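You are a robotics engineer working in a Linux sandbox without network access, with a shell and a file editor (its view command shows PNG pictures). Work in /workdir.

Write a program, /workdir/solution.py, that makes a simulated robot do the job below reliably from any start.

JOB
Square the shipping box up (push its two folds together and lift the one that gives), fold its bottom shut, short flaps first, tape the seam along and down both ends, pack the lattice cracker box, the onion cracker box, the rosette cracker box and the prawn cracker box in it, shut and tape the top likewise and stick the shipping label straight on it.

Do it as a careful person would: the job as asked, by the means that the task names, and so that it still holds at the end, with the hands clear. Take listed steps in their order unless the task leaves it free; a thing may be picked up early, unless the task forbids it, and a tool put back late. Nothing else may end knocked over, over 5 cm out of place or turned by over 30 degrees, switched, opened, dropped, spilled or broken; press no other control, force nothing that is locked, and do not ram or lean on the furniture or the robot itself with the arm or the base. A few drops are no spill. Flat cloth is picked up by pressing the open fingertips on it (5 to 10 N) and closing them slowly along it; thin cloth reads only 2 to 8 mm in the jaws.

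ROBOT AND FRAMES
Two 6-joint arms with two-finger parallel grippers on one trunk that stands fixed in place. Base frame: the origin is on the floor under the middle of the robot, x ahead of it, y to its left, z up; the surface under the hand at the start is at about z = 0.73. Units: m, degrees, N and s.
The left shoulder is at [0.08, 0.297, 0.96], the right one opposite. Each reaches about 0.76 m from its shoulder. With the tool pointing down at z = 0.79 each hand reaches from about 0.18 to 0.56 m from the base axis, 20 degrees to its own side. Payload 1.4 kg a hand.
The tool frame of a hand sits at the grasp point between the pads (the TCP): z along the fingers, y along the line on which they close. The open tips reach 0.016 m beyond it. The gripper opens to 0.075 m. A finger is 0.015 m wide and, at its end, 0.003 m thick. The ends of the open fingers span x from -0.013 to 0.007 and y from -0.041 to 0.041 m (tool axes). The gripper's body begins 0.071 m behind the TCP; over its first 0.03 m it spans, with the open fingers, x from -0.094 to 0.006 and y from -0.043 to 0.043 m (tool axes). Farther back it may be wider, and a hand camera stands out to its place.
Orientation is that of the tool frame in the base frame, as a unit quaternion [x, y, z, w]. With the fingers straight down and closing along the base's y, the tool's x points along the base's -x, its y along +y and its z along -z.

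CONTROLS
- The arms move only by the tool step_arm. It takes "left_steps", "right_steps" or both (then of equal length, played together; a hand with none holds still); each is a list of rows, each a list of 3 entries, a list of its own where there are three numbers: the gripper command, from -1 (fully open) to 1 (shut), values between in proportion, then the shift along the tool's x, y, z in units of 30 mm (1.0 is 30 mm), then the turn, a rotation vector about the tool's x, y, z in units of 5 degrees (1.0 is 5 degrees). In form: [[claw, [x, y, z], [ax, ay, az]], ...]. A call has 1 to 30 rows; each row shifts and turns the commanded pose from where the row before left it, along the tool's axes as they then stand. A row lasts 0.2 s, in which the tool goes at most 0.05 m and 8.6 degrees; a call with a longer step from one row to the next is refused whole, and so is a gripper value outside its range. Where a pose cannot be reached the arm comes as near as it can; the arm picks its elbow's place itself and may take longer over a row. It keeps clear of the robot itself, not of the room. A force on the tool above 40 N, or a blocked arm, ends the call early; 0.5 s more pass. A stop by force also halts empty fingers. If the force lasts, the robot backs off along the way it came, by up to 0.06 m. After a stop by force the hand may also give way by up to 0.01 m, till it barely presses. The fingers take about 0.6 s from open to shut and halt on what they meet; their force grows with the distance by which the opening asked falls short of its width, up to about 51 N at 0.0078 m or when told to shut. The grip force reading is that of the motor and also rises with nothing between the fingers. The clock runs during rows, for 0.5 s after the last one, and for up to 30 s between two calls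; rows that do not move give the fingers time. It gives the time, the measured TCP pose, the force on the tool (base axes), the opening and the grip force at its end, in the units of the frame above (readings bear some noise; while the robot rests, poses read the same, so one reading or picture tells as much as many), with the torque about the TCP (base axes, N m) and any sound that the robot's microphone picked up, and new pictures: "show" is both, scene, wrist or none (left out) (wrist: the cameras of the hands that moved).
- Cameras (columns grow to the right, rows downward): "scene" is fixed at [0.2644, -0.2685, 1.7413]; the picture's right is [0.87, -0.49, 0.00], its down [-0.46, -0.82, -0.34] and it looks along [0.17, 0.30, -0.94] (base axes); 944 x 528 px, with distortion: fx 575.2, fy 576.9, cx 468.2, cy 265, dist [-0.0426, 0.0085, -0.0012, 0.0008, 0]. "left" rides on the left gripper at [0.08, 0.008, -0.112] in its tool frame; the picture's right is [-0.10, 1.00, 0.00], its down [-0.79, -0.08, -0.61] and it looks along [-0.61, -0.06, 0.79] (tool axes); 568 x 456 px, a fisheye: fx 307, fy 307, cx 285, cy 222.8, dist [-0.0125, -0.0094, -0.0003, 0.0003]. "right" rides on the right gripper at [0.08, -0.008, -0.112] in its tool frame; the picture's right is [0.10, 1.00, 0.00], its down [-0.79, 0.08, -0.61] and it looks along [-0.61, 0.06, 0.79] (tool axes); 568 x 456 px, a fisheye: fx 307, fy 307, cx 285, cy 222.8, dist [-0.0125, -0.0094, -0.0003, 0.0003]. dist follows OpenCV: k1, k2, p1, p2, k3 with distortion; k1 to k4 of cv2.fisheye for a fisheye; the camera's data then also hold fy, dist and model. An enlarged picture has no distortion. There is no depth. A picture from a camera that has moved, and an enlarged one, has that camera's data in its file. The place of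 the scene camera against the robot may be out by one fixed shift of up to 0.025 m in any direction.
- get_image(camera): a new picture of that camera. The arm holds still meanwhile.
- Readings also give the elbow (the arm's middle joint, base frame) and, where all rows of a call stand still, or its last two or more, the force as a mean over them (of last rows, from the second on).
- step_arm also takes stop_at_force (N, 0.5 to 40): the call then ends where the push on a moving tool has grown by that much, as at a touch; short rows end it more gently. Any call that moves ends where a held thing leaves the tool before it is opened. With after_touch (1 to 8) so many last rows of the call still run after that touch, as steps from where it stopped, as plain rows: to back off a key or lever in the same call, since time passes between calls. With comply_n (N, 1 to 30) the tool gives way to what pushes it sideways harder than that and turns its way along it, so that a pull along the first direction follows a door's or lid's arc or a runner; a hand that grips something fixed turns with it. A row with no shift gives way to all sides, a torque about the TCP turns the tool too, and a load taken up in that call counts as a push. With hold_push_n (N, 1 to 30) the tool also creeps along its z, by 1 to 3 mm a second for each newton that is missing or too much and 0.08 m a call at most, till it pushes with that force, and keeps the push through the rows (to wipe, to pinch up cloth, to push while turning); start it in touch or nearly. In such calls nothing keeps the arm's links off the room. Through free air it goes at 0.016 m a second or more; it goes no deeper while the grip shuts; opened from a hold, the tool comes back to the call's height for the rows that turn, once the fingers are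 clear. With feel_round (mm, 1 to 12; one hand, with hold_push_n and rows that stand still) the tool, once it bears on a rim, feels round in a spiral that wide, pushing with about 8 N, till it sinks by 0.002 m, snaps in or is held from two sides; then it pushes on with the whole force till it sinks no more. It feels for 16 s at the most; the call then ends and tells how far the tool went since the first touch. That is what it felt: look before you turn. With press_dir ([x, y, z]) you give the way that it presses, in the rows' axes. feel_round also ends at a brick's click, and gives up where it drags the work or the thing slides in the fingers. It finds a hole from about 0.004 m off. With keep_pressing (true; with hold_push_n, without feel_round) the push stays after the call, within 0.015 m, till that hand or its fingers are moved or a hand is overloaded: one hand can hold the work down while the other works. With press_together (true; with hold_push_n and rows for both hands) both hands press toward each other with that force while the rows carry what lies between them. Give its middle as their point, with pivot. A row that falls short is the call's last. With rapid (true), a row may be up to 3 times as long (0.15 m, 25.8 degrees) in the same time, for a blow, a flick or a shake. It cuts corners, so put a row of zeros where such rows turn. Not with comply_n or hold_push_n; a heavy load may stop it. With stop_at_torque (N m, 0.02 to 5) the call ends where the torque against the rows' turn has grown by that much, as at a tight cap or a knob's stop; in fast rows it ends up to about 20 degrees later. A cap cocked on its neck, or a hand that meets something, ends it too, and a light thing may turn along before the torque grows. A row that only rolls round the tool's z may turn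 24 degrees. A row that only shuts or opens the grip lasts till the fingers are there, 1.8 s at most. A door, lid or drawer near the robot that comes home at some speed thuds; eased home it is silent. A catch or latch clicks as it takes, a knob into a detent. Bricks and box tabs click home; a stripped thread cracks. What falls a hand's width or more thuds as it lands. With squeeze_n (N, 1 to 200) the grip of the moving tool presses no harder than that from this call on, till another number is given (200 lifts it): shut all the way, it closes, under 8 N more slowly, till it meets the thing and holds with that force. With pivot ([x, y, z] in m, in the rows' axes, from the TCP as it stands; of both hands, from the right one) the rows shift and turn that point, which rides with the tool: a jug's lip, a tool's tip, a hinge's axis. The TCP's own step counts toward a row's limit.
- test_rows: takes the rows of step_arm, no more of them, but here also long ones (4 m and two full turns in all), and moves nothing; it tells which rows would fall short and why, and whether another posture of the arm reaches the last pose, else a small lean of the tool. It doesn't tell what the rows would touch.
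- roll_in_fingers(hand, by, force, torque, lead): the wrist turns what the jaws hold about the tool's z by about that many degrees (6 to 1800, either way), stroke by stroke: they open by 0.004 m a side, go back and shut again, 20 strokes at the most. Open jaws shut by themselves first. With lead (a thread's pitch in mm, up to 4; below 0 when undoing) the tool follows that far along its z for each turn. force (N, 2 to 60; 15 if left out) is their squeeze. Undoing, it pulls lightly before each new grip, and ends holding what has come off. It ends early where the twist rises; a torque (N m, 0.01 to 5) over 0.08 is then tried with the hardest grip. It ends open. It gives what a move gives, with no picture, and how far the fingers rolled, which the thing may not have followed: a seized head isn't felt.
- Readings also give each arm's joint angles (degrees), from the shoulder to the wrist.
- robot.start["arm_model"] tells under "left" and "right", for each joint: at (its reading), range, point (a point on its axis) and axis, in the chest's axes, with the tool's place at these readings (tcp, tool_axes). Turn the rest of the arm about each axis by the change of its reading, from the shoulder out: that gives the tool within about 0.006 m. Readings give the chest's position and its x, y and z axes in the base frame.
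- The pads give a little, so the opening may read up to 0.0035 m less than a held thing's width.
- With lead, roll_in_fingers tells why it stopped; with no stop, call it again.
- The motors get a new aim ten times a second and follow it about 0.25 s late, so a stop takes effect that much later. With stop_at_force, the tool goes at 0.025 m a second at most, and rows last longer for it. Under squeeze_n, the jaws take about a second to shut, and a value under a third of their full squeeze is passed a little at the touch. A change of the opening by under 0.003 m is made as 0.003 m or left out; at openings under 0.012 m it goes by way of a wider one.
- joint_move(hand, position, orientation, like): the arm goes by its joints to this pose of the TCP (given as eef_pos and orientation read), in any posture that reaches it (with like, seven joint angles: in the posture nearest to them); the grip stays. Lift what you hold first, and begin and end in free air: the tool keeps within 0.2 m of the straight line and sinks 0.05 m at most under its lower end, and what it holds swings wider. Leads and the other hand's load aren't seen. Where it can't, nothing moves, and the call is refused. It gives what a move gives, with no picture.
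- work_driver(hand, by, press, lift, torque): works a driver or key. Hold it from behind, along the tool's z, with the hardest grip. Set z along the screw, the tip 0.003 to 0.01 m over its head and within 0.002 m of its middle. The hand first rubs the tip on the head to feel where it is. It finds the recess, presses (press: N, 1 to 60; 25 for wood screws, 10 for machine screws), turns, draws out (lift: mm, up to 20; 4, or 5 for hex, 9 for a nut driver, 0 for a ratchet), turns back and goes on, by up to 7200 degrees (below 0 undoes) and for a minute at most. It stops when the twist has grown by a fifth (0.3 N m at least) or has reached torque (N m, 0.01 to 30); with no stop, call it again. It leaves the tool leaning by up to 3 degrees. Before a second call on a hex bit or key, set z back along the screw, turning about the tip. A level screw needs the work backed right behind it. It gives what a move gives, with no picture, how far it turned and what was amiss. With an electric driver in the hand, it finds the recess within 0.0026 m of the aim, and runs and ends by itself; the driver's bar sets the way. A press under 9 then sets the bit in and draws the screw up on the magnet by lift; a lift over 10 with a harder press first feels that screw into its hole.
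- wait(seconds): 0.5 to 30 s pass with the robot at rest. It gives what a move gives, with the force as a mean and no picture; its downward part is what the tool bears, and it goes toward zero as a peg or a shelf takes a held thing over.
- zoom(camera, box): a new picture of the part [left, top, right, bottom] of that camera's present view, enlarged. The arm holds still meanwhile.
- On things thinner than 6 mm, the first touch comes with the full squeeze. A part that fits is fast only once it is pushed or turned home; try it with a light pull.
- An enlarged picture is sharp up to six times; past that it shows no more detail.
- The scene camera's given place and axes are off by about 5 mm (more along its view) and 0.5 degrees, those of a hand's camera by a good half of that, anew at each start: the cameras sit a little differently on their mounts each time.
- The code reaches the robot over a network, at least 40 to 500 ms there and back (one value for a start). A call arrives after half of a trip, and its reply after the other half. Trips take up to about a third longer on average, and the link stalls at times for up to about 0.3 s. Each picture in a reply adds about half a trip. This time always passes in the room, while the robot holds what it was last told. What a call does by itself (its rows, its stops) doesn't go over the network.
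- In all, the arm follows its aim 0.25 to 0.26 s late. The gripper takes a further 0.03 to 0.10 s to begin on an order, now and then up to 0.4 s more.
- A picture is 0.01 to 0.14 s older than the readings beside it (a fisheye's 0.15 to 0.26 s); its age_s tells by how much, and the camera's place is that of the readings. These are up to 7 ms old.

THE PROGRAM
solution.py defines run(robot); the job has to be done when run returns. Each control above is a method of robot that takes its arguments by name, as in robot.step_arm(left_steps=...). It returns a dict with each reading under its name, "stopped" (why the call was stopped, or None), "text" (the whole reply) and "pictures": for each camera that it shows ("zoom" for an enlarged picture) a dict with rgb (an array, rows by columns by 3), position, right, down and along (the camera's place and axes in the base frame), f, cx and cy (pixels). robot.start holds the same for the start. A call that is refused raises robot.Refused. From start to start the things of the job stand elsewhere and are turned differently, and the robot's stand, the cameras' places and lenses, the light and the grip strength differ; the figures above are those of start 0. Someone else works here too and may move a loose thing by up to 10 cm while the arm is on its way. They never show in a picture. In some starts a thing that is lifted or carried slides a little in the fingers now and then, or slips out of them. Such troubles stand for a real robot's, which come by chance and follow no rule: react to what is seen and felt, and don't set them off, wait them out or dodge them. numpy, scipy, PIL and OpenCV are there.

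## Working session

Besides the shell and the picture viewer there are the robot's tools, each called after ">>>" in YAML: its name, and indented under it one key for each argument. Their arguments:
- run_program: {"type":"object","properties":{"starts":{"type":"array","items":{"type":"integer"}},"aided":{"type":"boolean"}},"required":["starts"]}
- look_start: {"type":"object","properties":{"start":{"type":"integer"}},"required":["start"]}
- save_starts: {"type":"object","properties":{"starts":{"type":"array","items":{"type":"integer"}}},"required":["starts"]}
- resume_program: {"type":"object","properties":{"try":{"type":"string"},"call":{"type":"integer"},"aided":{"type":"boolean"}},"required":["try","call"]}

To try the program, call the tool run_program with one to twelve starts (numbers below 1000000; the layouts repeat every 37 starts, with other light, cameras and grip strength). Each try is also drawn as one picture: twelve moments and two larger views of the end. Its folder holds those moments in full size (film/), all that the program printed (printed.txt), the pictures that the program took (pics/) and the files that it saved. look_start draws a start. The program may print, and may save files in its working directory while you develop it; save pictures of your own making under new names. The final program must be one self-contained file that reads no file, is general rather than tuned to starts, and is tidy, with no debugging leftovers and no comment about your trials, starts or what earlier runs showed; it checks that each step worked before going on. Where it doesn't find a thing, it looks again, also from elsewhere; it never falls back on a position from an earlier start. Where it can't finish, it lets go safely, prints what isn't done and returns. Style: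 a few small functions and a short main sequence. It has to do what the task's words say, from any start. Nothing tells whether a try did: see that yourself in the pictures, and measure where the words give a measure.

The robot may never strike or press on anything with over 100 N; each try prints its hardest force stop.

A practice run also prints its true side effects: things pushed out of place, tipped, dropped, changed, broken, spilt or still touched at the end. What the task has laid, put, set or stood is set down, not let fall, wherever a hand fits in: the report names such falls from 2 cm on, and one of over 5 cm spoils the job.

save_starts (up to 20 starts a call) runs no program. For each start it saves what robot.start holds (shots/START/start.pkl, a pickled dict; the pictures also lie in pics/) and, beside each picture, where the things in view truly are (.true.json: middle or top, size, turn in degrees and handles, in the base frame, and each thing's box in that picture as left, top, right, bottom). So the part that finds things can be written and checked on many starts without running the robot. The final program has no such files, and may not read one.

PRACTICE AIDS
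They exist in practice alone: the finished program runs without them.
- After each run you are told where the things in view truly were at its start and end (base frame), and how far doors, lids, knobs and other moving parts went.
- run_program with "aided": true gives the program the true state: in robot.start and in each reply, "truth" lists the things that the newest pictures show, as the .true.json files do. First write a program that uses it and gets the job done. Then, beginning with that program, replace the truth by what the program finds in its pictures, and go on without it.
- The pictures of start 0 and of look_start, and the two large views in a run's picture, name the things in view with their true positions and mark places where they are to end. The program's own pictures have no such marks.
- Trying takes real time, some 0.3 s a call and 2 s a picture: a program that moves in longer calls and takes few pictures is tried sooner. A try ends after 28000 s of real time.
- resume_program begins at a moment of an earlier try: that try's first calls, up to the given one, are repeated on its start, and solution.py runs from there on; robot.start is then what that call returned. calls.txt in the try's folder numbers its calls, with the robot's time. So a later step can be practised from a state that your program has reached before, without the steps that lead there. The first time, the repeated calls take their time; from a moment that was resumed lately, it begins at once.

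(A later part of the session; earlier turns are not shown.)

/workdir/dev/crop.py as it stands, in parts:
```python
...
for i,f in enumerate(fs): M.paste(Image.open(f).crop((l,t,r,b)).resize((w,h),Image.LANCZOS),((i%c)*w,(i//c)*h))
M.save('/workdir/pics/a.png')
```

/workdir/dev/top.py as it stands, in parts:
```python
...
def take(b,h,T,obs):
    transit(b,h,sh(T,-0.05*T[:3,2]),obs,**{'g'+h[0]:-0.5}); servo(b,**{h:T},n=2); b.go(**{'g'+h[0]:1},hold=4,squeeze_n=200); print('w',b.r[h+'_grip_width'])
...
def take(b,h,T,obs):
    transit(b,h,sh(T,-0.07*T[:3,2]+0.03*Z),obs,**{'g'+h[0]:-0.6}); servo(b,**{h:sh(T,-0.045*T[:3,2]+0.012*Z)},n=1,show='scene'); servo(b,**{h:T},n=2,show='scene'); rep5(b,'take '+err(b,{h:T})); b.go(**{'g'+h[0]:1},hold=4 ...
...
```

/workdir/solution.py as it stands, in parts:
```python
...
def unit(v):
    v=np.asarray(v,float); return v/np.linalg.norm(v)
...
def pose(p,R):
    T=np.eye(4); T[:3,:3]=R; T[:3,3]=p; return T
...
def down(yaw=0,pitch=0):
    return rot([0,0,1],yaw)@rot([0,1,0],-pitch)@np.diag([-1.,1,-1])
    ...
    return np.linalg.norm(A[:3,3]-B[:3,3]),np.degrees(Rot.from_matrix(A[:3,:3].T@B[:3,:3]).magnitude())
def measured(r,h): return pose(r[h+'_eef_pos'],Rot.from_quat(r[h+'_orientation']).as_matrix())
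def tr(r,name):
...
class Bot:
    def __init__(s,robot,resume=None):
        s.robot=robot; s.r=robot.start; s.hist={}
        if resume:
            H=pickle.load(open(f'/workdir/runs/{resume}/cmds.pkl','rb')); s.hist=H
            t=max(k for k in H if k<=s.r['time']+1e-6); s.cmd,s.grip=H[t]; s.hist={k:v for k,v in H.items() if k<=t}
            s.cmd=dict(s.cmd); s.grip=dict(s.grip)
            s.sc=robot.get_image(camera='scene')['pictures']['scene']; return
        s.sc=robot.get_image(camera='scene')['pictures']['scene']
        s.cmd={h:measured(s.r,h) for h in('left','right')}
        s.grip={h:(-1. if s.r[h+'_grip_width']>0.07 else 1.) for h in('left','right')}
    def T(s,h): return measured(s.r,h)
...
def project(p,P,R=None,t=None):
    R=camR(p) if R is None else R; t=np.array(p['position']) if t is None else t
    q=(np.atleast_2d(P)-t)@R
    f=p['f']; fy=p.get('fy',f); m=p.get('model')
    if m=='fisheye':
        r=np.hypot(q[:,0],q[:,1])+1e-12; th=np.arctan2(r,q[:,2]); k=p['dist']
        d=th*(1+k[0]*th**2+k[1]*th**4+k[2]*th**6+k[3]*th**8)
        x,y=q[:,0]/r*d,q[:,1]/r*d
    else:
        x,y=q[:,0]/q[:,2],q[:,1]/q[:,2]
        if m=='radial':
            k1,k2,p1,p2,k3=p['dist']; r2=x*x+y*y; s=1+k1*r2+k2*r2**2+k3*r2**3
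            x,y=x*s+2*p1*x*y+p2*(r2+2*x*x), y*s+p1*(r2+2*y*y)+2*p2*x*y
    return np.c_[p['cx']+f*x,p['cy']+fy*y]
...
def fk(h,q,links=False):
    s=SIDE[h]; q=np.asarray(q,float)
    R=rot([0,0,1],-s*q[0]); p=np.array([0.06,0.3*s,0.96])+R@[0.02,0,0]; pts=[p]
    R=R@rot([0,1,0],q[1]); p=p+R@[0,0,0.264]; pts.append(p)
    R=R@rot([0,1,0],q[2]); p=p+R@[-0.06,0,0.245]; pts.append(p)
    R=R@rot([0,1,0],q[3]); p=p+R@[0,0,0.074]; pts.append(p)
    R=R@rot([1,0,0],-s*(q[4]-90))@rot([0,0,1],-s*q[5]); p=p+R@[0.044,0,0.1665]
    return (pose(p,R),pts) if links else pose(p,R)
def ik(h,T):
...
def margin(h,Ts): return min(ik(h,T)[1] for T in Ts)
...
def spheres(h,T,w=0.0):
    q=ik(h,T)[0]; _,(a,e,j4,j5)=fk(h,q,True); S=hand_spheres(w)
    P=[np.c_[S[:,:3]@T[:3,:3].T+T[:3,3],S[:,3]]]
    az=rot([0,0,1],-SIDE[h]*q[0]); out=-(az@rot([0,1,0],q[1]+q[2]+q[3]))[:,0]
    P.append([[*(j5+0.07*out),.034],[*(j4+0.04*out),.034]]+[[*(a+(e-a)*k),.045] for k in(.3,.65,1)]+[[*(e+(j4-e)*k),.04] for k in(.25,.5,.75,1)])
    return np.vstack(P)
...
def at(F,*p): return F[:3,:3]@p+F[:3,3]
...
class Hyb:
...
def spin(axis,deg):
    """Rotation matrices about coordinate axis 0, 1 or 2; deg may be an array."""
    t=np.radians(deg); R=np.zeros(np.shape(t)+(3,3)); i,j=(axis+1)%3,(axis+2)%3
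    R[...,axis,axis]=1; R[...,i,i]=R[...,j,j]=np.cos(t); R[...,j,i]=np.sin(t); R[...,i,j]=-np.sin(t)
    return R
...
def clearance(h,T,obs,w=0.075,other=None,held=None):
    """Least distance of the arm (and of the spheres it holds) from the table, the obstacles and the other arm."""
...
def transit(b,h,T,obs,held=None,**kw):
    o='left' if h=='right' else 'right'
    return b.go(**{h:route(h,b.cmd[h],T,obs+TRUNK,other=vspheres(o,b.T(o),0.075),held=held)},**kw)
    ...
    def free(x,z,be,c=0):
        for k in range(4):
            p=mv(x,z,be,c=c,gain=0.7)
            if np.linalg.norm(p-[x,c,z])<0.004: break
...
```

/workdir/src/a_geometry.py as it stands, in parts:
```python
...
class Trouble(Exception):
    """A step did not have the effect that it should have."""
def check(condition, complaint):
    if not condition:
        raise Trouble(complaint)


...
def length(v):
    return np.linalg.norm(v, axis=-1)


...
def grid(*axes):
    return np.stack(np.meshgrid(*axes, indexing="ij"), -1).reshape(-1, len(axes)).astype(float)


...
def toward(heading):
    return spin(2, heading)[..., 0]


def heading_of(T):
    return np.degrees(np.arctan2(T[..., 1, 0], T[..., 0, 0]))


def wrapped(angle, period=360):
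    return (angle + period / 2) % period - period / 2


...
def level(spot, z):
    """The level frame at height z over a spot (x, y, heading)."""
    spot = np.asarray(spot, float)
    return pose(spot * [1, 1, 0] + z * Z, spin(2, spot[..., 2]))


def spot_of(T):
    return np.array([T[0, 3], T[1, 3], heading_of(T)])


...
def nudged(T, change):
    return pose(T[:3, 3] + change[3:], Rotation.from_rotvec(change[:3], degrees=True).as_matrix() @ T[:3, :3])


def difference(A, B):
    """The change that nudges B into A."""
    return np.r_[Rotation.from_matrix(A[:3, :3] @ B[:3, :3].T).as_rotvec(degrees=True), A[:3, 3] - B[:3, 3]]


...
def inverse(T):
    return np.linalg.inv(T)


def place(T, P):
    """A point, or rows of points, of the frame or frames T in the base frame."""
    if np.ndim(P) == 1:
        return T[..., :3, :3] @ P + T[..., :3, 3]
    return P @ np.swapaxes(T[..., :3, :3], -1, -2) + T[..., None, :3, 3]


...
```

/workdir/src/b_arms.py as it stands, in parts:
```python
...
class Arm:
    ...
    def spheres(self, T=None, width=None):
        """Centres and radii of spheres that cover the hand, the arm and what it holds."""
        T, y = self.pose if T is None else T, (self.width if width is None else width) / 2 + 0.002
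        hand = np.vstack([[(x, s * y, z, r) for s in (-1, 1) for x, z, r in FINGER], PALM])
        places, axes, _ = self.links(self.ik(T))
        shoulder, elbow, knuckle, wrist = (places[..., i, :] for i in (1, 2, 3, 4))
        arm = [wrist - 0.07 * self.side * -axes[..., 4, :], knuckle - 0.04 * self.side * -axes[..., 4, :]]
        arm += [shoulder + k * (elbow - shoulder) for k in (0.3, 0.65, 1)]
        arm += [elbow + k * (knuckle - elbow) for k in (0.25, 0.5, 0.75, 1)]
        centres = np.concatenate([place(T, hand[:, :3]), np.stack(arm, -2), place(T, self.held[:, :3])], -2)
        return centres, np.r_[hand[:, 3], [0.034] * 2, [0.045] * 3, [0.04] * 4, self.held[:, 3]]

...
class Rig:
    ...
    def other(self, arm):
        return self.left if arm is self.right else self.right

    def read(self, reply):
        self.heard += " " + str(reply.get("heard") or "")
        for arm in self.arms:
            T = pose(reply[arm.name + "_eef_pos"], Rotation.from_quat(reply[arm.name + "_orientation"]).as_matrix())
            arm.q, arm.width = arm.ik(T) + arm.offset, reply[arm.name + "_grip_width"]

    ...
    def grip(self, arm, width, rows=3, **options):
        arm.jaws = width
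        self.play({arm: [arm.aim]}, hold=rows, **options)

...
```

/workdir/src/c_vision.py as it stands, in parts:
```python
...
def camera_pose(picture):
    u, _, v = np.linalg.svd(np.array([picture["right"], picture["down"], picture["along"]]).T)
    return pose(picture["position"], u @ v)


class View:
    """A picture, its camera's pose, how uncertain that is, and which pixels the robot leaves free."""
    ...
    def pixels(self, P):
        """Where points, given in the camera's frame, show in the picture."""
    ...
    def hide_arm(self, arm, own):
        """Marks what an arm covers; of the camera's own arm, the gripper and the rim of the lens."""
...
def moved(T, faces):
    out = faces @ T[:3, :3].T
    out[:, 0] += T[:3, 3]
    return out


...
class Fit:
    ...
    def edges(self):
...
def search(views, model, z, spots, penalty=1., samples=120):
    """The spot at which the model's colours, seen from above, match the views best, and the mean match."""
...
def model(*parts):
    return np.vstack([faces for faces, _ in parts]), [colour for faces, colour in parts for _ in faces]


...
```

```bash
cd /workdir/src; cat > d_scene.py <<'E'
# ---------------------------------------------------------------- what is where

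class Scene:
    """The cameras' calibration and the frames of the things on the table."""

    def __init__(self, rig):
        self.rig, self.at, self.tone = rig, {}, {}
        self.eye, self.eye_spread = camera_pose(rig.robot.start["pictures"]["scene"]), (0.5, 0.012)

    def blocks(self, *but):
        """The room that the things and the two walls beside the table take."""
        blocks = [(T @ pose(THINGS[name][2]), np.array(THINGS[name][3]))
                  for name, T in self.at.items() if name not in but + ("table",)]
        walls = [((0, 0.72, 0.5), (1.5, 0.1, 1)), ((0.48, 0, 0.5), (0.1, 1.5, 1))] * ("table" in self.at)
        return blocks + [(self.at["table"] @ pose(p), np.array(half)) for p, half in walls]

    def view(self, arm=None, spread=(0.6, 0.0025)):
        """A new picture from a hand's camera or, with no arm, from the scene camera."""
        name = arm.name if arm else "scene"
        picture = self.rig.robot.get_image(camera=name)["pictures"][name]
        view = View(picture, arm.pose @ arm.mount if arm else self.eye, spread if arm else self.eye_spread, self.tone.get(name, 0.))
        for each in self.rig.arms:
            view.hide_arm(each, each is arm)
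        return view

    def balance(self, name, views):
        """Takes the tone of the bare table as a camera's zero."""
        tones = []
        for view in views:
            uv = view.pixels(place(inverse(view.T), grid(np.arange(0.36, 0.62, 0.005), np.arange(-0.5, 0.2, 0.005), [TABLE])))
            u, v = uv[((uv > 0) & (uv < view.size)).all(1)].astype(int).T
            tones += list(view.tones[v, u][view.free[v, u] > 0.5])
        tones = np.array([t for t in tones if t[1] - t[0] > 0.05])
        check(len(tones) > 100, "the %s camera does not show the table" % name)
        self.tone[name] = np.median(tones[tones[:, 2] > np.percentile(tones[:, 2], 90) - 0.3], 0)
        for view in views:
            view.tones -= self.tone[name]

    def everywhere(self, name):
        """The spots on the table at which a thing may lie."""
        if name == "leaflet":
            spots = grid(np.arange(-0.05, 0.19, 0.015), np.arange(-0.3, 0.3, 0.015), range(-25, 26, 5))
        else:
            step, turn = dict(flat=(0.025, 10), gun=(0.018, 9)).get(name, (0.014, 24))
            spots = grid(np.arange(-0.38, 0.3, step), np.arange(-0.6, 0.6, step), range(-180, 180, turn))
        return np.c_[place(self.at["table"], spots * [1, 1, 0])[:, :2], spots[:, 2] + heading_of(self.at["table"])]

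    def find(self, name, views, spots=None):
        """Looks for a thing at the spots, or all over the table, and notes its frame if it shows well enough."""
        (faces, colours), z = THINGS[name][:2]
        penalty, reach = (0.6, 0.035) if name == "leaflet" else (1, 0.012)
        spot, _ = search(views, (faces, colours), z, self.everywhere(name) if spots is None else spots, penalty)
        near = grid(*[np.linspace(-1, 1, 7)] * 3) * [0.018, 0.018, 15]
        spot, match = search(views, (faces, colours), z, spot + np.vstack([near, near + [0, 0, 180 * (name in CRACKERS)]]), penalty)
        fit = Fit(lambda x: moved(level(x, z), faces), colours, spot, (0.02, 0.02, 15), views, reach, 0.008)
        if match < 0.25 or fit.share < 0.5:
            return False
        self.at[name] = level(fit.x, z)
        if name == "flat" and self.slit_shade(views, 1) > self.slit_shade(views, -1):
            self.at[name] = level(fit.x + [0, 0, 180], z)
        return True

    def slit_shade(self, views, side):
        """How dark it is where the flat box's upper flaps would part; that is nearer to the fold that stays down."""
        shade = 0
        for view in views:
            lines = grid(np.arange(0.018, 0.043, 0.002) * side, np.r_[-0.12:-0.06:0.01, 0.07:0.13:0.01], [0.002])
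            u, v = np.clip(view.pixels(place(inverse(view.T) @ self.at["flat"], lines)), 0, view.size - 1).astype(int).T
            light, seen = view.tones[v, u, 2].reshape(13, -1), (view.free[v, u] > 0.5).reshape(13, -1).all(0)
            shade += ((light.max(0) - light.min(0)) * seen).sum()
        return shade

    def find_table(self, view):
        """Finds the table, and from its known size the scene camera's height and tilt."""
        spot, match = search([view], TABLE_RIM, TABLE, grid(np.arange(0.3, 0.85, 0.02), np.arange(-0.55, 0.1, 0.02), range(-60, 20, 3)), 1, 400)
        faces, colours = THINGS["table"][0]
        fit = Fit(lambda x: moved(level(x, TABLE), faces), colours, spot, (0.04, 0.04, 4), [view], 0.04, 0.02)
        check(fit.share > 0.4, "the table was not found")
        self.at["table"] = level(fit.x, TABLE)

    def whole(self, names):
        """A model of the named things as they stand."""
        return model(*[(moved(self.at[n], faces[None]), colour) for n in names for faces, colour in zip(*THINGS[n][0])])

    def refine(self, views):
        """Fits all known things to the views at once; the first view is the scene camera's, which is corrected too."""
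        names = list(self.at)
        fit = Fit(lambda x: np.vstack([moved(level(spot, THINGS[n][1]), THINGS[n][0][0]) for n, spot in zip(names, x.reshape(-1, 3))]),
                  self.whole(names)[1], np.concatenate([spot_of(self.at[n]) for n in names]), (0.02, 0.02, 5) * len(names), views, 0)
        self.at = {n: level(spot, THINGS[n][1]) for n, spot in zip(names, fit.x.reshape(-1, 3))}
        self.eye = views[0].T = nudged(views[0].T, fit.nudges[0])

    def postures(self, arm, count, targets):
        """Unlike poses of a hand from which its camera shows the targets."""
        share = RANDOM.uniform(size=(6, 3000))
        R = down(arm.side * (45 - 135 * share[0]), 65 * share[1]) @ spin(2, 220 * share[2] - 110)
        T = pose(np.c_[0.15 + 0.4 * share[3], arm.side * (0.55 * share[4] - 0.1), 0.9 + 0.12 * share[5]], R)
        rays = unit(place(inverse(T @ arm.mount), np.array(targets)))
        T = T[(arm.margin(T) > 10) & (rays[..., 2].min(-1) > 0.7) & (rays[..., 1].max(-1) < 0.25)]
        T = T[arm.clearance(T, self.blocks(), OPEN, self.rig.other(arm).spheres(), 0.8) > 0.05]
        check(len(T), "the %s hand has no room to look" % arm.name)
        q, chosen = arm.ik(T), [0]
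        while len(chosen) < count:
            chosen.append(length(q[:, None] - q[chosen]).min(1).argmax())
        return T[sorted(set(chosen), key=lambda i: q[i, 5])]

    def calibrate(self, shots):
        """Finds the joints' offsets, the cameras' seats and the scene camera's place from hand pictures of known things."""
        faces, colours = self.whole([n for n in self.at if n != "leaflet"])
        spread = np.r_[([2] * 5 + [3] + [0.3] * 3 + [0.003] * 3) * 2, 0.012, 0.012, 0.4]
        seats, z = {arm: arm.mount for arm in self.rig.arms}, np.zeros(27)

        def predicted(z, arm, q):
            own = (z * spread)[12 * (arm.side < 0):][:12]
            return inverse(level((z * spread)[24:], 0)) @ arm.fk(q + own[:6]) @ seats[arm] @ nudged(pose(), own[6:])

        for reach, start in ((0.04, (3, 0.012)), (0.012, (1, 0.005))):
            sights = []
            for arm, q, view in shots:
                view.T, view.spread = predicted(z, arm, q), np.repeat(start, 3)
                fit = Fit(lambda x: faces, colours, [], [], [view], reach, 0.02)
                weight = np.linalg.cholesky(np.linalg.inv(fit.covariance + np.diag(np.repeat((0.35, 0.0015), 3) ** 2))).T
                sights += [(arm, q, nudged(view.T, fit.nudges[0]), weight)] * bool(fit.share > 0.55)
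            z = least_squares(lambda z: np.concatenate([z] + [w @ difference(predicted(z, arm, q), T) for arm, q, T, w in sights]),
                              z, loss="soft_l1", f_scale=1.5, max_nfev=10).x
        world = level((z * spread)[24:], 0)
        self.eye, self.at = world @ self.eye, {name: world @ T for name, T in self.at.items()}
        for arm, q, view in shots:
            view.T, view.spread = world @ predicted(z, arm, q), np.repeat((0.6, 0.0025), 3)
        for arm, own in zip(self.rig.arms, (z * spread)[:24].reshape(2, 12)):
            check(sum(sight[0] is arm for sight in sights) > 1, "the %s camera does not show the things" % arm.name)
            arm.offset, arm.mount = own[:6], seats[arm] @ nudged(pose(), own[6:])
            arm.q, arm.aim = arm.q + arm.offset, arm.fk(arm.ik(arm.aim) + arm.offset)

    def park(self, arm):
        """Folds an arm up out of the way."""
        goal = arm.fk(np.array([5 if arm.side > 0 else -65, -35, 110, 65, 90, 0]))
        self.rig.transit(arm, goal, self.blocks() + [(pose((0.5, 0, TABLE)), np.array([1, 1, 0.085]))] * ("flat" not in self.at))

    def survey(self):
        """Finds everything, and calibrates the arms and cameras on the way."""
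        for arm in self.rig.arms:
            self.park(arm)
        overview = self.view()
        self.balance("scene", [overview])
        self.find_table(overview)
        for name in set(THINGS) - {"table"}:
            self.find(name, [overview])
        self.refine([overview])
        self.eye_spread, shots = (0.08, 0.001), []
        centre = self.at["flat"][:3, 3] if "flat" in self.at else place(self.at["table"], (-0.2, 0, 0))
        for arm in self.rig.arms:
            targets = [centre, place(self.at["table"], (-0.2, 0.3 * arm.side if arm.side > 0 else 0.1, 0))]
            for T in self.postures(arm, 6, targets):
                self.rig.transit(arm, T, self.blocks() + [(pose((0.5, 0, TABLE)), np.array([1, 1, 0.085]))])
                self.rig.grip(arm, OPEN, 1)
                shots.append((arm, arm.q, self.view(arm)))
            self.balance(arm.name, [view for owner, _, view in shots if owner is arm])
            self.park(arm)
        self.calibrate(shots)
        overview.T, overview.spread = self.eye, np.repeat(self.eye_spread, 3)
        views = [overview] + [view for _, _, view in shots]
        for name in sorted(set(THINGS) - set(self.at)):
            self.find(name, views) or self.seek(name)
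        self.refine(views)

    def seek(self, name):
        """Looks for a thing again, from the scene camera and with the hands over one part of the table after another."""
        for arm, across in ((self.rig.right, -0.4), (self.rig.left, 0.4), (self.rig.right, -0.1), (self.rig.left, 0.1)):
            if len(arm.held) == 0:
                views = []
                for T in self.postures(arm, 2, [place(self.at["table"], (-0.2, across, 0))]):
                    self.rig.transit(arm, T, self.blocks(name))
                    views.append(self.view(arm))
                self.park(arm)
                if self.find(name, views + [self.view()]):
                    return
        raise Trouble("the %s was not found" % name)


E
cat > y_dev.py <<'E'
import builtins, pickle, time as _time, traceback
np.set_printoptions(precision=3, suppress=True, linewidth=220)
_log = open("log.txt", "w")
def log(*a, **k):
    builtins.print(*a, **k, file=_log); _log.flush()
print = log
TRUTH = {}
class Spy:
    def __init__(s, robot):
        s.r, s.start, s.Refused, s.t = robot, robot.start, robot.Refused, 0; s.note(robot.start)
    def note(s, r):
        for t in r.get("truth", []): TRUTH[t["name"]] = dict(t, when=s.r._n)
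        s.t = r.get("time", s.t)
        if r.get("stopped"): log("  STOP", s.r._n - 1, r["stopped"][:110])
        for l in r["text"].split("\n"):
            if "out of reach" in l: log("  SHORT", s.r._n - 1, l[:10], l[l.find(":"):][:130])
        return r
    def __getattr__(s, name):
        return lambda **k: s.note(getattr(s.r, name)(**k))
def true_spot(name):
    if name == "flat":
        i = TRUTH["shipping box inside"]; return np.r_[(np.array(i["top"]) + 0.08 * toward(i["yaw"]) + 0.045 * toward(i["yaw"] + 90))[:2], i["yaw"]]
    t = TRUTH.get(dict(label="shipping label", gun="red tape gun").get(name, name + " cracker box"))
    if not t: return None
    if name == "gun": return np.r_[(np.array(t["centre"]) + spin(2, t["yaw"]) @ [-0.0934, -0.017, 0])[:2], t["yaw"]]
    return np.r_[t["centre"][:2], t["yaw"] + 90 * (name == "label")]
def off(name, T):
    t = true_spot(name)
    if t is None: return str(spot_of(T))
    d = spot_of(T) - t; return "%.0f,%.0f/%.0f" % (d[0] * 1000, d[1] * 1000, wrapped(d[2]))
def save(job, tag):
    rig = job.rig; robot = rig.robot; rig.robot = None
    pickle.dump(job, open(f"state_{tag}.pkl", "wb")); rig.robot = robot
    log(f"== {tag} call {robot.r._n - 1} t={robot.t:.0f} cpu={_time.process_time():.0f}")
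E
cat > z_test1.py <<'E'
_find = Scene.find
def find(s, name, views, spots=None):
    ok = _find(s, name, views, spots); log(" find", name, len(views), ok and off(name, s.at[name]), end=";"); return ok
Scene.find = find
def run(robot):
    scene = Scene(Rig(Spy(robot)))
    try: scene.survey()
    except Exception: log(traceback.format_exc()[-700:])
    log("\n", [(n, off(n, T)) for n, T in scene.at.items()], scene.rig.left.offset.round(1), scene.rig.right.offset.round(1), (scene.eye[:3, 3] - robot.start["pictures"]["scene"]["position"]) * 1000)
    save(scene, "survey")
E
cat > ../dev/build.sh <<'E'
#!/bin/bash
# build.sh [dev files]: src/[a-x]_*.py + the given files -> solution.py
cd /workdir/src; cat [a-x]_*.py "$@" > ../solution.py; python3 -c "import ast;ast.parse(open('../solution.py').read())"
E
chmod +x ../dev/build.sh; ../dev/build.sh y_dev.py z_test1.py
cat > /tmp/h2.py <<'E'
import os,sys,glob,json,pickle,time; os.chdir('/tmp')
from PIL import Image
exec(''.join(open(f).read() for f in sorted(glob.glob('/workdir/src/[a-x]_*.py'))))
np.set_printoptions(precision=3,suppress=True,linewidth=200)
def tile(ims,cols,w,out='/workdir/pics/a.png'):
    ims=[cv2.resize(i,(w,int(i.shape[0]*w/i.shape[1])),interpolation=cv2.INTER_AREA) for i in ims]; h=max(i.shape[0] for i in ims); o=np.zeros((h*-(-len(ims)//cols),w*cols,3),np.uint8)
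    for k,i in enumerate(ims): o[k//cols*h:k//cols*h+len(i),k%cols*w:k%cols*w+w]=i
    Image.fromarray(o).save(out)
def loadpic(f):
    p=json.load(open(f[:-4]+'.json')); p['rgb']=np.array(Image.open(f).convert('RGB')); p['dist']=np.array(p.get('dist',[0]*5)); return p
def draw(view,fits=(),r=1):
    im=np.ascontiguousarray(view.picture['rgb']).copy(); im[view.free<0.5]=im[view.free<0.5]//2+np.array([0,0,60],np.uint8)
    for f in fits:
        for e in f.edges():
            if e.view is view:
                for (u,v),o in zip(e.uv,e.outline): cv2.circle(im,(int(round(u)),int(round(v))),r,(255,0,0) if o else (0,255,255),-1)
    return im
class Fake:
    class Refused(Exception): pass
    def __init__(s,n): s.start=pickle.load(open(f'/workdir/shots/{n}/start.pkl','rb'))
    def get_image(s,camera): return s.start
    def step_arm(s,**k):
        for h in('left','right'):
            if h+'_steps' in k:
                T=pose(s.start[h+'_eef_pos'],Rotation.from_quat(s.start[h+'_orientation']).as_matrix())
                for g,d,w in k[h+'_steps']: T=T@pose(np.array(d)*0.03,Rotation.from_rotvec(np.array(w)*5,degrees=True).as_matrix())
                s.start[h+'_eef_pos']=T[:3,3]; s.start[h+'_orientation']=Rotation.from_matrix(T[:3,:3]).as_quat(); s.start[h+'_grip_width']=(1-g)*0.0375
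        return s.start
E
cat > /tmp/t4.py <<'E'
exec(open('/tmp/h2.py').read())
ims=[]
for n in(3,14,21):
    rig=Rig(Fake(n)); sc=Scene(rig); t=time.time(); v=sc.view(); sc.balance('scene',[v]); sc.find_table(v)
    print([(name,sc.find(name,[v])) for name in set(THINGS)-{'table'}],time.time()-t); sc.refine([v]); print({k:spot_of(T) for k,T in sc.at.items()},sc.eye[:3,3]-rig.robot.start['pictures']['scene']['position'],pickle.load(open('/tmp/cams.pkl','rb'))[n,'scene'][1]-rig.robot.start['pictures']['scene']['position'],time.time()-t)
    f,c=sc.whole(list(sc.at)); ims.append(draw(v,[Fit(lambda x:f,c,[],[],[v],0)])); w=sc.view(rig.left); ims.append(draw(w))
    for arm in rig.arms:
        sc.park(arm); print(arm.pose[:3,3],arm.q)
    for arm in rig.arms:
        T=sc.postures(arm,6,[sc.at['flat'][:3,3],place(sc.at["table"], (-0.2, 0.3 if arm.side > 0 else 0.1, 0))]); print(arm.ik(T).round())
tile(ims,2,800)
E
python3 /tmp/t4.py
```

```text
[('onion', False), ('prawn', True), ('rosette', False), ('leaflet', True), ('lattice', False), ('label', True), ('gun', True), ('flat', True)] 5.73433518409729
{'table': array([ 0.666, -0.112,  0.469]), 'prawn': array([   0.511,    0.247, -120.334]), 'leaflet': array([ 0.723, -0.116,  6.366]), 'label': array([  0.636,   0.255, -16.925]), 'gun': array([ 0.477, -0.466,  0.388]), 'flat': array([  0.519,  -0.113, -70.038])} [-0.    -0.001 -0.012] [ 0.009 -0.008 -0.002] 5.838982582092285
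[0.27  0.282 1.085] [  5. -35. 110.  65.  90.  -0.]
[ 0.149 -0.491  1.085] [-65. -35. 110.  65.  90.  -0.]
[[ -13.   27.   94.   58.   32. -107.]
 [  16.  -52.  147.   41.   75.  -57.]
 [  19.   45.   41.   74.  103.  -41.]
 [  75.  -27.  132.   69.  144.   26.]
 [  29.    1.  155.  -40.   92.   60.]
 [  50.   42.   64.   62.  125.  103.]]
[[-52. -33. 162.  13.  43. -89.]
 [ 18.  40.  59.  73.  70. -88.]
 [ 66. -33. 146.  32. 119. -59.]
 [ -4.  47.  74.  48.  28.  19.]
 [-28. -14. 152.  13.  31.  29.]
 [ 32.  -6. 105.  69. 101.  78.]]
[('onion', True), ('prawn', True), ('rosette', True), ('leaflet', True), ('lattice', True), ('label', True), ('gun', True), ('flat', True)] 4.8626320362091064
{'table': array([ 0.672, -0.128,  0.632]), 'onion': array([ 0.449,  0.376, 80.186]), 'prawn': array([ 0.546,  0.388, 77.78 ]), 'rosette': array([  0.502,   0.15 , 130.128]), 'leaflet': array([ 0.771, -0.209,  3.765]), 'lattice': array([  0.442,   0.26 , -23.927]), 'label': array([ 0.657,  0.12 , -9.391]), 'gun': array([  0.645,  -0.571, 116.8  ]), 'flat': array([  0.483,  -0.114, -87.142])} [ 0.002  0.    -0.001] [0.003 0.009 0.001] 5.008108139038086
[0.27  0.282 1.085] [  5. -35. 110.  65.  90.  -0.]
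[ 0.149 -0.491  1.085] [-65. -35. 110.  65.  90.  -0.]
[[  8. -43. 146.  36.  93. -99.]
 [ 35.  50.  51.  73.  91. -93.]
 [ 72.  11. 113.  40. 139. -12.]
 [ -5. -64. 141.  59.  44.   1.]
 [  8.  15.  92.  47.  67.  72.]
 [ 55.   1. 144. -21. 129. 101.]]
[[ 13.   2. 132.  -7.  68. -98.]
 [  5.  52.  46.  70.  61. -27.]
 [ 77. -30. 137.  45. 130. -15.]
 [-22. -47. 140.  59.  65.  55.]
 [ 44.   6. 144. -28. 120.  86.]
 [ 57.  46.  60.  67. 125. 107.]]
[('onion', True), ('prawn', True), ('rosette', True), ('leaflet', True), ('lattice', False), ('label', False), ('gun', True), ('flat', True)] 5.378058671951294
{'table': array([  0.421,  -0.395, -44.95 ]), 'onion': array([  0.587,   0.16 , 154.244]), 'prawn': array([   0.598,   -0.017, -158.552]), 'rosette': array([  0.503,  -0.114, -50.128]), 'leaflet': array([  0.435,  -0.541, -35.003]), 'gun': array([ -0.013,  -0.526, -19.477]), 'flat': array([   0.345,   -0.325, -132.982])} [ 0.    -0.008  0.001] [0.004 0.007 0.003] 5.5037620067596436
[0.27  0.282 1.085] [  5. -35. 110.  65.  90.  -0.]
[ 0.149 -0.491  1.085] [-65. -35. 110.  65.  90.  -0.]
[[  43.   24.   84.   28.   90. -106.]
 [   1.  -71.  146.   64.   77. -101.]
 [ -12.   -6.  150.  -21.   57.  -56.]
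 [  52.  -40.  149.   17.  113.  -14.]
 [  53.   12.   91.   74.   91.   14.]
 [  55.  -10.  151.  -26.   91.   79.]]
[[ -4. -78. 165.  30.  86. -91.]
 [-64.   5. 125.  68.  37. -90.]
 [ 32. -30. 134.  67. 120. -11.]
 [-52. -25. 142.  50.  51.  21.]
 [ 26.  35.  64.  77.  94. 103.]
 [  6. -59. 153.  42.  93. 106.]]
```

```bash
cd /workdir/src; python3 - <<'E'
s=open('d_scene.py').read()
s=s.replace("if match < 0.25 or fit.share < 0.5:","if match < 0.25 or fit.share < 0.5 or fit.covariance[2, 2] > 2 ** 2:")
s=s.replace("""        for name in set(THINGS) - {"table"}:
""","""        for name in list(THINGS)[1:]:
""")
open('d_scene.py','w').write(s)
s=open('b_arms.py').read()
s=s.replace("arm = [wrist - 0.07 * self.side * -axes[..., 4, :], knuckle - 0.04 * self.side * -axes[..., 4, :]]","arm = [wrist + 0.07 * self.side * axes[..., 4, :], knuckle + 0.04 * self.side * axes[..., 4, :]]")
open('b_arms.py','w').write(s)
E
../dev/build.sh y_dev.py z_test1.py
```

```text
(no output)
```

>>> run_program:
  starts: [6,21,28,31]
  aided: true

```text
start 6: the program crashed; ended at 161 s after 66 calls; force stops 0; side effects: none; picture: runs/085_start6/film.png
truly, at the start (base frame, m): lattice cracker box middle [0.333, 0.018, 0.749], turned -116.0 degrees; shipping box inside top [0.32, -0.213, 0.813], turned -164.0 degrees; onion cracker box middle [0.468, 0.074, 0.749], turned -124.0 degrees; rosette cracker box middle [0.457, -0.051, 0.749], turned -135.0 degrees; prawn cracker box middle [0.656, -0.026, 0.749], turned 165.0 degrees; shipping label middle [0.562, -0.119, 0.805], turned -130.0 degrees; shipping box left top flap middle [0.385, -0.332, 0.738], turned to 0.0 degrees (shut 90.0, open 0.0); shipping box left wall middle [0.361, -0.247,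 0.738], turned to 2.0 degrees (shut 90.0, open 0.0); shipping box front top flap middle [0.357, -0.344, 0.732], turned to 0.0 degrees (shut 90.0, open 0.0); shipping box left bottom flap middle [0.338, -0.163, 0.738], turned to 0.0 degrees (shut 90.0, open 0.0); shipping box front bottom flap middle [0.308, -0.168, 0.732], turned to 0.0 degrees (shut 90.0, open 0.0); shipping box back wall middle [0.178, -0.299, 0.741], turned to 178.0 degrees (shut 90.0, open 0.0); shipping box back top flap middle [0.203, -0.387, 0.741], turned to 0.0 degrees (shut 90.0, open 0.0); shipping box back bottom flap middle [0.154, -0.211, 0.741], turned to 0.0 degrees (shut 90.0, open 0.0); shipping box right bottom flap middle [0.126, -0.223, 0.735], turned to -0.0 degrees (shut 90.0, open 0.0); label feeder middle [0.582, -0.136, 0.767], turned -130.0 degrees
truly, at the end (base frame, m): lattice cracker box middle [0.333, 0.018, 0.749], turned -116.0 degrees; shipping box inside top [0.32, -0.213, 0.813], turned -164.0 degrees; onion cracker box middle [0.468, 0.074, 0.749], turned -124.0 degrees; rosette cracker box middle [0.457, -0.051, 0.749], turned -135.0 degrees; prawn cracker box middle [0.656, -0.026, 0.749], turned 165.0 degrees; shipping label middle [0.562, -0.119, 0.805], turned -130.0 degrees; red tape gun middle [0.037, -0.524, 0.759], turned -14.0 degrees; shipping box back top flap middle [0.203, -0.387, 0.741], turned to 0.0 degrees (shut 90.0, open 0.0); shipping box back wall middle [0.178, -0.299, 0.741], turned to 178.0 degrees (shut 90.0, open 0.0); leaflet middle [0.472, -0.601, 0.863], turned -136.0 degrees; shipping box front top flap middle [0.357, -0.344, 0.732], turned to 0.0 degrees (shut 90.0, open 0.0); shipping box right bottom flap middle [0.126, -0.223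, 0.735], turned to -0.0 degrees (shut 90.0, open 0.0); shipping box back bottom flap middle [0.154, -0.211, 0.741], turned to 0.0 degrees (shut 90.0, open 0.0); shipping box left top flap middle [0.385, -0.332, 0.738], turned to 0.0 degrees (shut 90.0, open 0.0)
truly, parts that move: shipping box left top flap turns from 90 (shut) to 0 (open) degrees: 0 at the start, 0 to 0 on the way, 0 at the end; shipping box left wall turns from 90 (shut) to 0 (open) degrees: 2 at the start, 2 to 2 on the way, 2 at the end; shipping box front top flap turns from 90 (shut) to 0 (open) degrees: 0 at the start, 0 to 0 on the way, 0 at the end; shipping box left bottom flap turns from 90 (shut) to 0 (open) degrees: 0 at the start, 0 to 0 on the way, 0 at the end; shipping box front bottom flap turns from 90 (shut) to 0 (open) degrees: 0 at the start, 0 to 0 on the way, 0 at the end; shipping box back wall turns from 90 (shut) to 0 (open) degrees: 178 at the start, 178 to 178 on the way, 178 at the end; shipping box back top flap turns from 90 (shut) to 0 (open) degrees: 0 at the start, 0 to 0 on the way, 0 at the end; shipping box back bottom flap turns from 90 (shut) to 0 (open) degrees: 0 at the start, 0 to 0 on the way, 0 at the end
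Traceback (most recent call last):
  File "solution.py", line 900, in run
    save(scene, "survey")
    ~~~~^^^^^^^^^^^^^^^^^
  File "solution.py", line 889, in save
    pickle.dump(job, open(f"state_{tag}.pkl", "wb")); rig.robot = robot
    ~~~~~~~~~~~^^^^^^^^^^^^^^^^^^^^^^^^^^^^^^^^^^^^^
_pickle.PicklingError: Can't pickle <class '<run_path>.Scene'>: import of module '<run_path>' failed

start 21: the program crashed; ended at 160 s after 68 calls; force stops 0; side effects: none; picture: runs/085_start21/film.png
truly, at the start (base frame, m): shipping box middle [0.404, -0.25, 0.732], turned -133.0 degrees; lattice cracker box middle [0.465, 0.017, 0.749], turned -119.0 degrees; shipping box inside top [0.371, -0.22, 0.813], turned -133.0 degrees; onion cracker box middle [0.59, 0.174, 0.749], turned 155.0 degrees; rosette cracker box middle [0.506, -0.1, 0.749], turned -50.0 degrees; prawn cracker box middle [0.6, -0.002, 0.749], turned -158.0 degrees; shipping label middle [0.681, -0.095, 0.805], turned -144.0 degrees; shipping box left bottom flap middle [0.36, -0.168, 0.738], turned to 0.0 degrees (shut 90.0, open 0.0); shipping box front bottom flap middle [0.337, -0.188, 0.732], turned to 0.0 degrees (shut 90.0, open 0.0); shipping box left wall middle [0.425, -0.228, 0.738], turned to 2.0 degrees (shut 90.0, open 0.0); shipping box back bottom flap middle [0.229, -0.306, 0.741], turned to 0.0 degrees (shut 90.0, open 0.0); shipping box back wall middle [0.296, -0.367, 0.741], turned to 178.0 degrees (shut 90.0, open 0.0); shipping box left top flap middle [0.489, -0.287, 0.738], turned to 0.0 degrees (shut 90.0, open 0.0); shipping box front top flap middle [0.471, -0.312, 0.732], turned to 0.0 degrees (shut 90.0, open 0.0); shipping box back top flap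 middle [0.363, -0.429, 0.741], turned to 0.0 degrees (shut 90.0, open 0.0); leaflet middle [0.505, -0.571, 0.863], turned -125.0 degrees
truly, at the end (base frame, m): lattice cracker box middle [0.465, 0.017, 0.749], turned -119.0 degrees; shipping box inside top [0.371, -0.22, 0.813], turned -133.0 degrees; onion cracker box middle [0.59, 0.174, 0.749], turned 155.0 degrees; rosette cracker box middle [0.506, -0.1, 0.749], turned -50.0 degrees; prawn cracker box middle [0.6, -0.002, 0.749], turned -158.0 degrees; shipping label middle [0.681, -0.095, 0.805], turned -144.0 degrees; red tape gun middle [0.076, -0.527, 0.759], turned -23.0 degrees; shipping box right wall middle [0.275, -0.39, 0.735], turned to 2.0 degrees (shut 90.0, open 0.0); shipping box back wall middle [0.296, -0.367, 0.741], turned to 178.0 degrees (shut 90.0, open 0.0); shipping box back bottom flap middle [0.229, -0.306, 0.741], turned to 0.0 degrees (shut 90.0, open 0.0); shipping box right top flap middle [0.34, -0.449, 0.735], turned to -0.0 degrees (shut 90.0, open 0.0); shipping box back top flap middle [0.363, -0.429, 0.741], turned to 0.0 degrees (shut 90.0, open 0.0); leaflet middle [0.505, -0.571, 0.863], turned -125.0 degrees
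truly, parts that move: shipping box left bottom flap turns from 90 (shut) to 0 (open) degrees: 0 at the start, 0 to 0 on the way, 0 at the end; shipping box front bottom flap turns from 90 (shut) to 0 (open) degrees: 0 at the start, 0 to 0 on the way, 0 at the end; shipping box left wall turns from 90 (shut) to 0 (open) degrees: 2 at the start, 2 to 2 on the way, 2 at the end; shipping box back bottom flap turns from 90 (shut) to 0 (open) degrees: 0 at the start, 0 to 0 on the way, 0 at the end; shipping box back wall turns from 90 (shut) to 0 (open) degrees: 178 at the start, 178 to 178 on the way, 178 at the end; shipping box left top flap turns from 90 (shut) to 0 (open) degrees: 0 at the start, 0 to 0 on the way, 0 at the end; shipping box front top flap turns from 90 (shut) to 0 (open) degrees: 0 at the start, 0 to 0 on the way, 0 at the end; shipping box back top flap turns from 90 (shut) to 0 (open) degrees: 0 at the start, 0 to 0 on the way, 0 at the end
Traceback (most recent call last):
  File "solution.py", line 900, in run
    save(scene, "survey")
    ~~~~^^^^^^^^^^^^^^^^^
  File "solution.py", line 889, in save
    pickle.dump(job, open(f"state_{tag}.pkl", "wb")); rig.robot = robot
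    ~~~~~~~~~~~^^^^^^^^^^^^^^^^^^^^^^^^^^^^^^^^^^^^^
_pickle.PicklingError: Can't pickle <class '<run_path>.Scene'>: import of module '<run_path>' failed

start 28: the program crashed; ended at 150 s after 67 calls; force stops 0; side effects: none; picture: runs/085_start28/film.png
truly, at the start (base frame, m): lattice cracker box middle [0.485, -0.002, 0.749], turned -139.0 degrees; shipping box inside top [0.452, -0.198, 0.813], turned -157.0 degrees; onion cracker box middle [0.581, 0.117, 0.749], turned 26.0 degrees; rosette cracker box middle [0.609, -0.083, 0.749], turned -133.0 degrees; prawn cracker box middle [0.712, 0.082, 0.749], turned 128.0 degrees; shipping label middle [0.719, -0.138, 0.805], turned -101.0 degrees; shipping box back wall middle [0.322, -0.301, 0.741], turned to 178.0 degrees (shut 90.0, open 0.0); shipping box back bottom flap middle [0.287, -0.217, 0.741], turned to 0.0 degrees (shut 90.0, open 0.0); shipping box back top flap middle [0.358, -0.385, 0.741], turned to 0.0 degrees (shut 90.0, open 0.0); shipping box right bottom flap middle [0.26, -0.232, 0.735], turned to -0.0 degrees (shut 90.0, open 0.0); shipping box left wall middle [0.497, -0.227, 0.738], turned to 2.0 degrees (shut 90.0, open 0.0); shipping box front bottom flap middle [0.434, -0.155, 0.732], turned to 0.0 degrees (shut 90.0, open 0.0); shipping box left bottom flap middle [0.463, -0.147, 0.738], turned to 0.0 degrees (shut 90.0, open 0.0); shipping box front top flap middle [0.505, -0.323, 0.732], turned to 0.0 degrees (shut 90.0, open 0.0); shipping box left top flap middle [0.531, -0.308, 0.738], turned to 0.0 degrees (shut 90.0, open 0.0); red tape gun middle [0.155, -0.478, 0.759], turned -41.0 degrees
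truly, at the end (base frame, m): lattice cracker box middle [0.485, -0.002, 0.749], turned -139.0 degrees; shipping box inside top [0.452, -0.198, 0.813], turned -157.0 degrees; onion cracker box middle [0.581, 0.117, 0.749], turned 26.0 degrees; rosette cracker box middle [0.609, -0.083, 0.749], turned -133.0 degrees; prawn cracker box middle [0.712, 0.082, 0.749], turned 128.0 degrees; shipping label middle [0.719, -0.138, 0.805], turned -101.0 degrees; red tape gun middle [0.155, -0.478, 0.759], turned -41.0 degrees; shipping box right top flap middle [0.328, -0.393, 0.735], turned to -0.0 degrees (shut 90.0, open 0.0); shipping box back top flap middle [0.358, -0.385, 0.741], turned to 0.0 degrees (shut 90.0, open 0.0); shipping box right wall middle [0.294, -0.313, 0.735], turned to 2.0 degrees (shut 90.0, open 0.0); shipping box back wall middle [0.322, -0.301, 0.741], turned to 178.0 degrees (shut 90.0, open 0.0)
truly, parts that move: shipping box back wall turns from 90 (shut) to 0 (open) degrees: 178 at the start, 178 to 178 on the way, 178 at the end; shipping box back bottom flap turns from 90 (shut) to 0 (open) degrees: 0 at the start, 0 to 0 on the way, 0 at the end; shipping box back top flap turns from 90 (shut) to 0 (open) degrees: 0 at the start, 0 to 0 on the way, 0 at the end; shipping box right bottom flap turns from 90 (shut) to 0 (open) degrees: -0 at the start, -0 to -0 on the way, -0 at the end; shipping box left wall turns from 90 (shut) to 0 (open) degrees: 2 at the start, 2 to 2 on the way, 2 at the end; shipping box front bottom flap turns from 90 (shut) to 0 (open) degrees: 0 at the start, 0 to 0 on the way, 0 at the end; shipping box left bottom flap turns from 90 (shut) to 0 (open) degrees: 0 at the start, 0 to 0 on the way, 0 at the end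; shipping box front top flap turns from 90 (shut) to 0 (open) degrees: 0 at the start, 0 to 0 on the way, 0 at the end
Traceback (most recent call last):
  File "solution.py", line 900, in run
    save(scene, "survey")
    ~~~~^^^^^^^^^^^^^^^^^
  File "solution.py", line 889, in save
    pickle.dump(job, open(f"state_{tag}.pkl", "wb")); rig.robot = robot
    ~~~~~~~~~~~^^^^^^^^^^^^^^^^^^^^^^^^^^^^^^^^^^^^^
_pickle.PicklingError: Can't pickle <class '<run_path>.Scene'>: import of module '<run_path>' failed

start 31: the program crashed; ended at 7 s after 3 calls; force stops 0; side effects: none; picture: runs/085_start31/film.png
truly, at the start (base frame, m): shipping box middle [0.318, -0.192, 0.732], turned -131.0 degrees; lattice cracker box middle [0.444, 0.08, 0.749], turned -140.0 degrees; shipping box inside top [0.285, -0.162, 0.813], turned -131.0 degrees; onion cracker box middle [0.452, 0.215, 0.749], turned 143.0 degrees; rosette cracker box middle [0.418, -0.026, 0.749], turned -40.0 degrees; prawn cracker box middle [0.615, 0.13, 0.749], turned 49.0 degrees; shipping label middle [0.554, -0.097, 0.805], turned -130.0 degrees; shipping box left top flap middle [0.404, -0.226, 0.738], turned to 0.0 degrees (shut 90.0, open 0.0); shipping box front top flap middle [0.387, -0.251, 0.732], turned to 0.0 degrees (shut 90.0, open 0.0); shipping box left wall middle [0.338, -0.169, 0.738], turned to 2.0 degrees (shut 90.0, open 0.0); shipping box left bottom flap middle [0.272, -0.112, 0.738], turned to 0.0 degrees (shut 90.0, open 0.0); shipping box front bottom flap middle [0.249, -0.132, 0.732], turned to 0.0 degrees (shut 90.0, open 0.0); shipping box back top flap middle [0.283, -0.372, 0.741], turned to 0.0 degrees (shut 90.0, open 0.0); shipping box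 back wall middle [0.214, -0.313, 0.741], turned to 178.0 degrees (shut 90.0, open 0.0); label feeder middle [0.574, -0.113, 0.767], turned -130.0 degrees; shipping box right top flap middle [0.26, -0.393, 0.735], turned to -0.0 degrees (shut 90.0, open 0.0)
truly, at the end (base frame, m): shipping box middle [0.318, -0.192, 0.732], turned -131.0 degrees; lattice cracker box middle [0.444, 0.08, 0.749], turned -140.0 degrees; shipping box inside top [0.285, -0.162, 0.813], turned -131.0 degrees; onion cracker box middle [0.452, 0.215, 0.749], turned 143.0 degrees; rosette cracker box middle [0.418, -0.026, 0.749], turned -40.0 degrees; prawn cracker box middle [0.615, 0.13, 0.749], turned 49.0 degrees; shipping label middle [0.554, -0.097, 0.805], turned -130.0 degrees; red tape gun middle [0.108, -0.497, 0.759], turned -45.0 degrees; shipping box right top flap middle [0.26, -0.393, 0.735], turned to -0.0 degrees (shut 90.0, open 0.0); shipping box back top flap middle [0.283, -0.372, 0.741], turned to 0.0 degrees (shut 90.0, open 0.0); shipping box back wall middle [0.214, -0.313, 0.741], turned to 178.0 degrees (shut 90.0, open 0.0); shipping box back bottom flap middle [0.145, -0.253, 0.741], turned to 0.0 degrees (shut 90.0, open 0.0)
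truly, parts that move: shipping box left top flap turns from 90 (shut) to 0 (open) degrees: 0 at the start, 0 to 0 on the way, 0 at the end; shipping box front top flap turns from 90 (shut) to 0 (open) degrees: 0 at the start, 0 to 0 on the way, 0 at the end; shipping box left wall turns from 90 (shut) to 0 (open) degrees: 2 at the start, 2 to 2 on the way, 2 at the end; shipping box left bottom flap turns from 90 (shut) to 0 (open) degrees: 0 at the start, 0 to 0 on the way, 0 at the end; shipping box front bottom flap turns from 90 (shut) to 0 (open) degrees: 0 at the start, 0 to 0 on the way, 0 at the end; shipping box back top flap turns from 90 (shut) to 0 (open) degrees: 0 at the start, 0 to 0 on the way, 0 at the end; shipping box back wall turns from 90 (shut) to 0 (open) degrees: 178 at the start, 178 to 178 on the way, 178 at the end; shipping box right top flap turns from 90 (shut) to 0 (open) degrees: -0 at the start, -0 to -0 on the way, -0 at the end
Traceback (most recent call last):
  File "solution.py", line 900, in run
    save(scene, "survey")
    ~~~~^^^^^^^^^^^^^^^^^
  File "solution.py", line 889, in save
    pickle.dump(job, open(f"state_{tag}.pkl", "wb")); rig.robot = robot
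    ~~~~~~~~~~~^^^^^^^^^^^^^^^^^^^^^^^^^^^^^^^^^^^^^
_pickle.PicklingError: Can't pickle <class '<run_path>.Scene'>: import of module '<run_path>' failed
```

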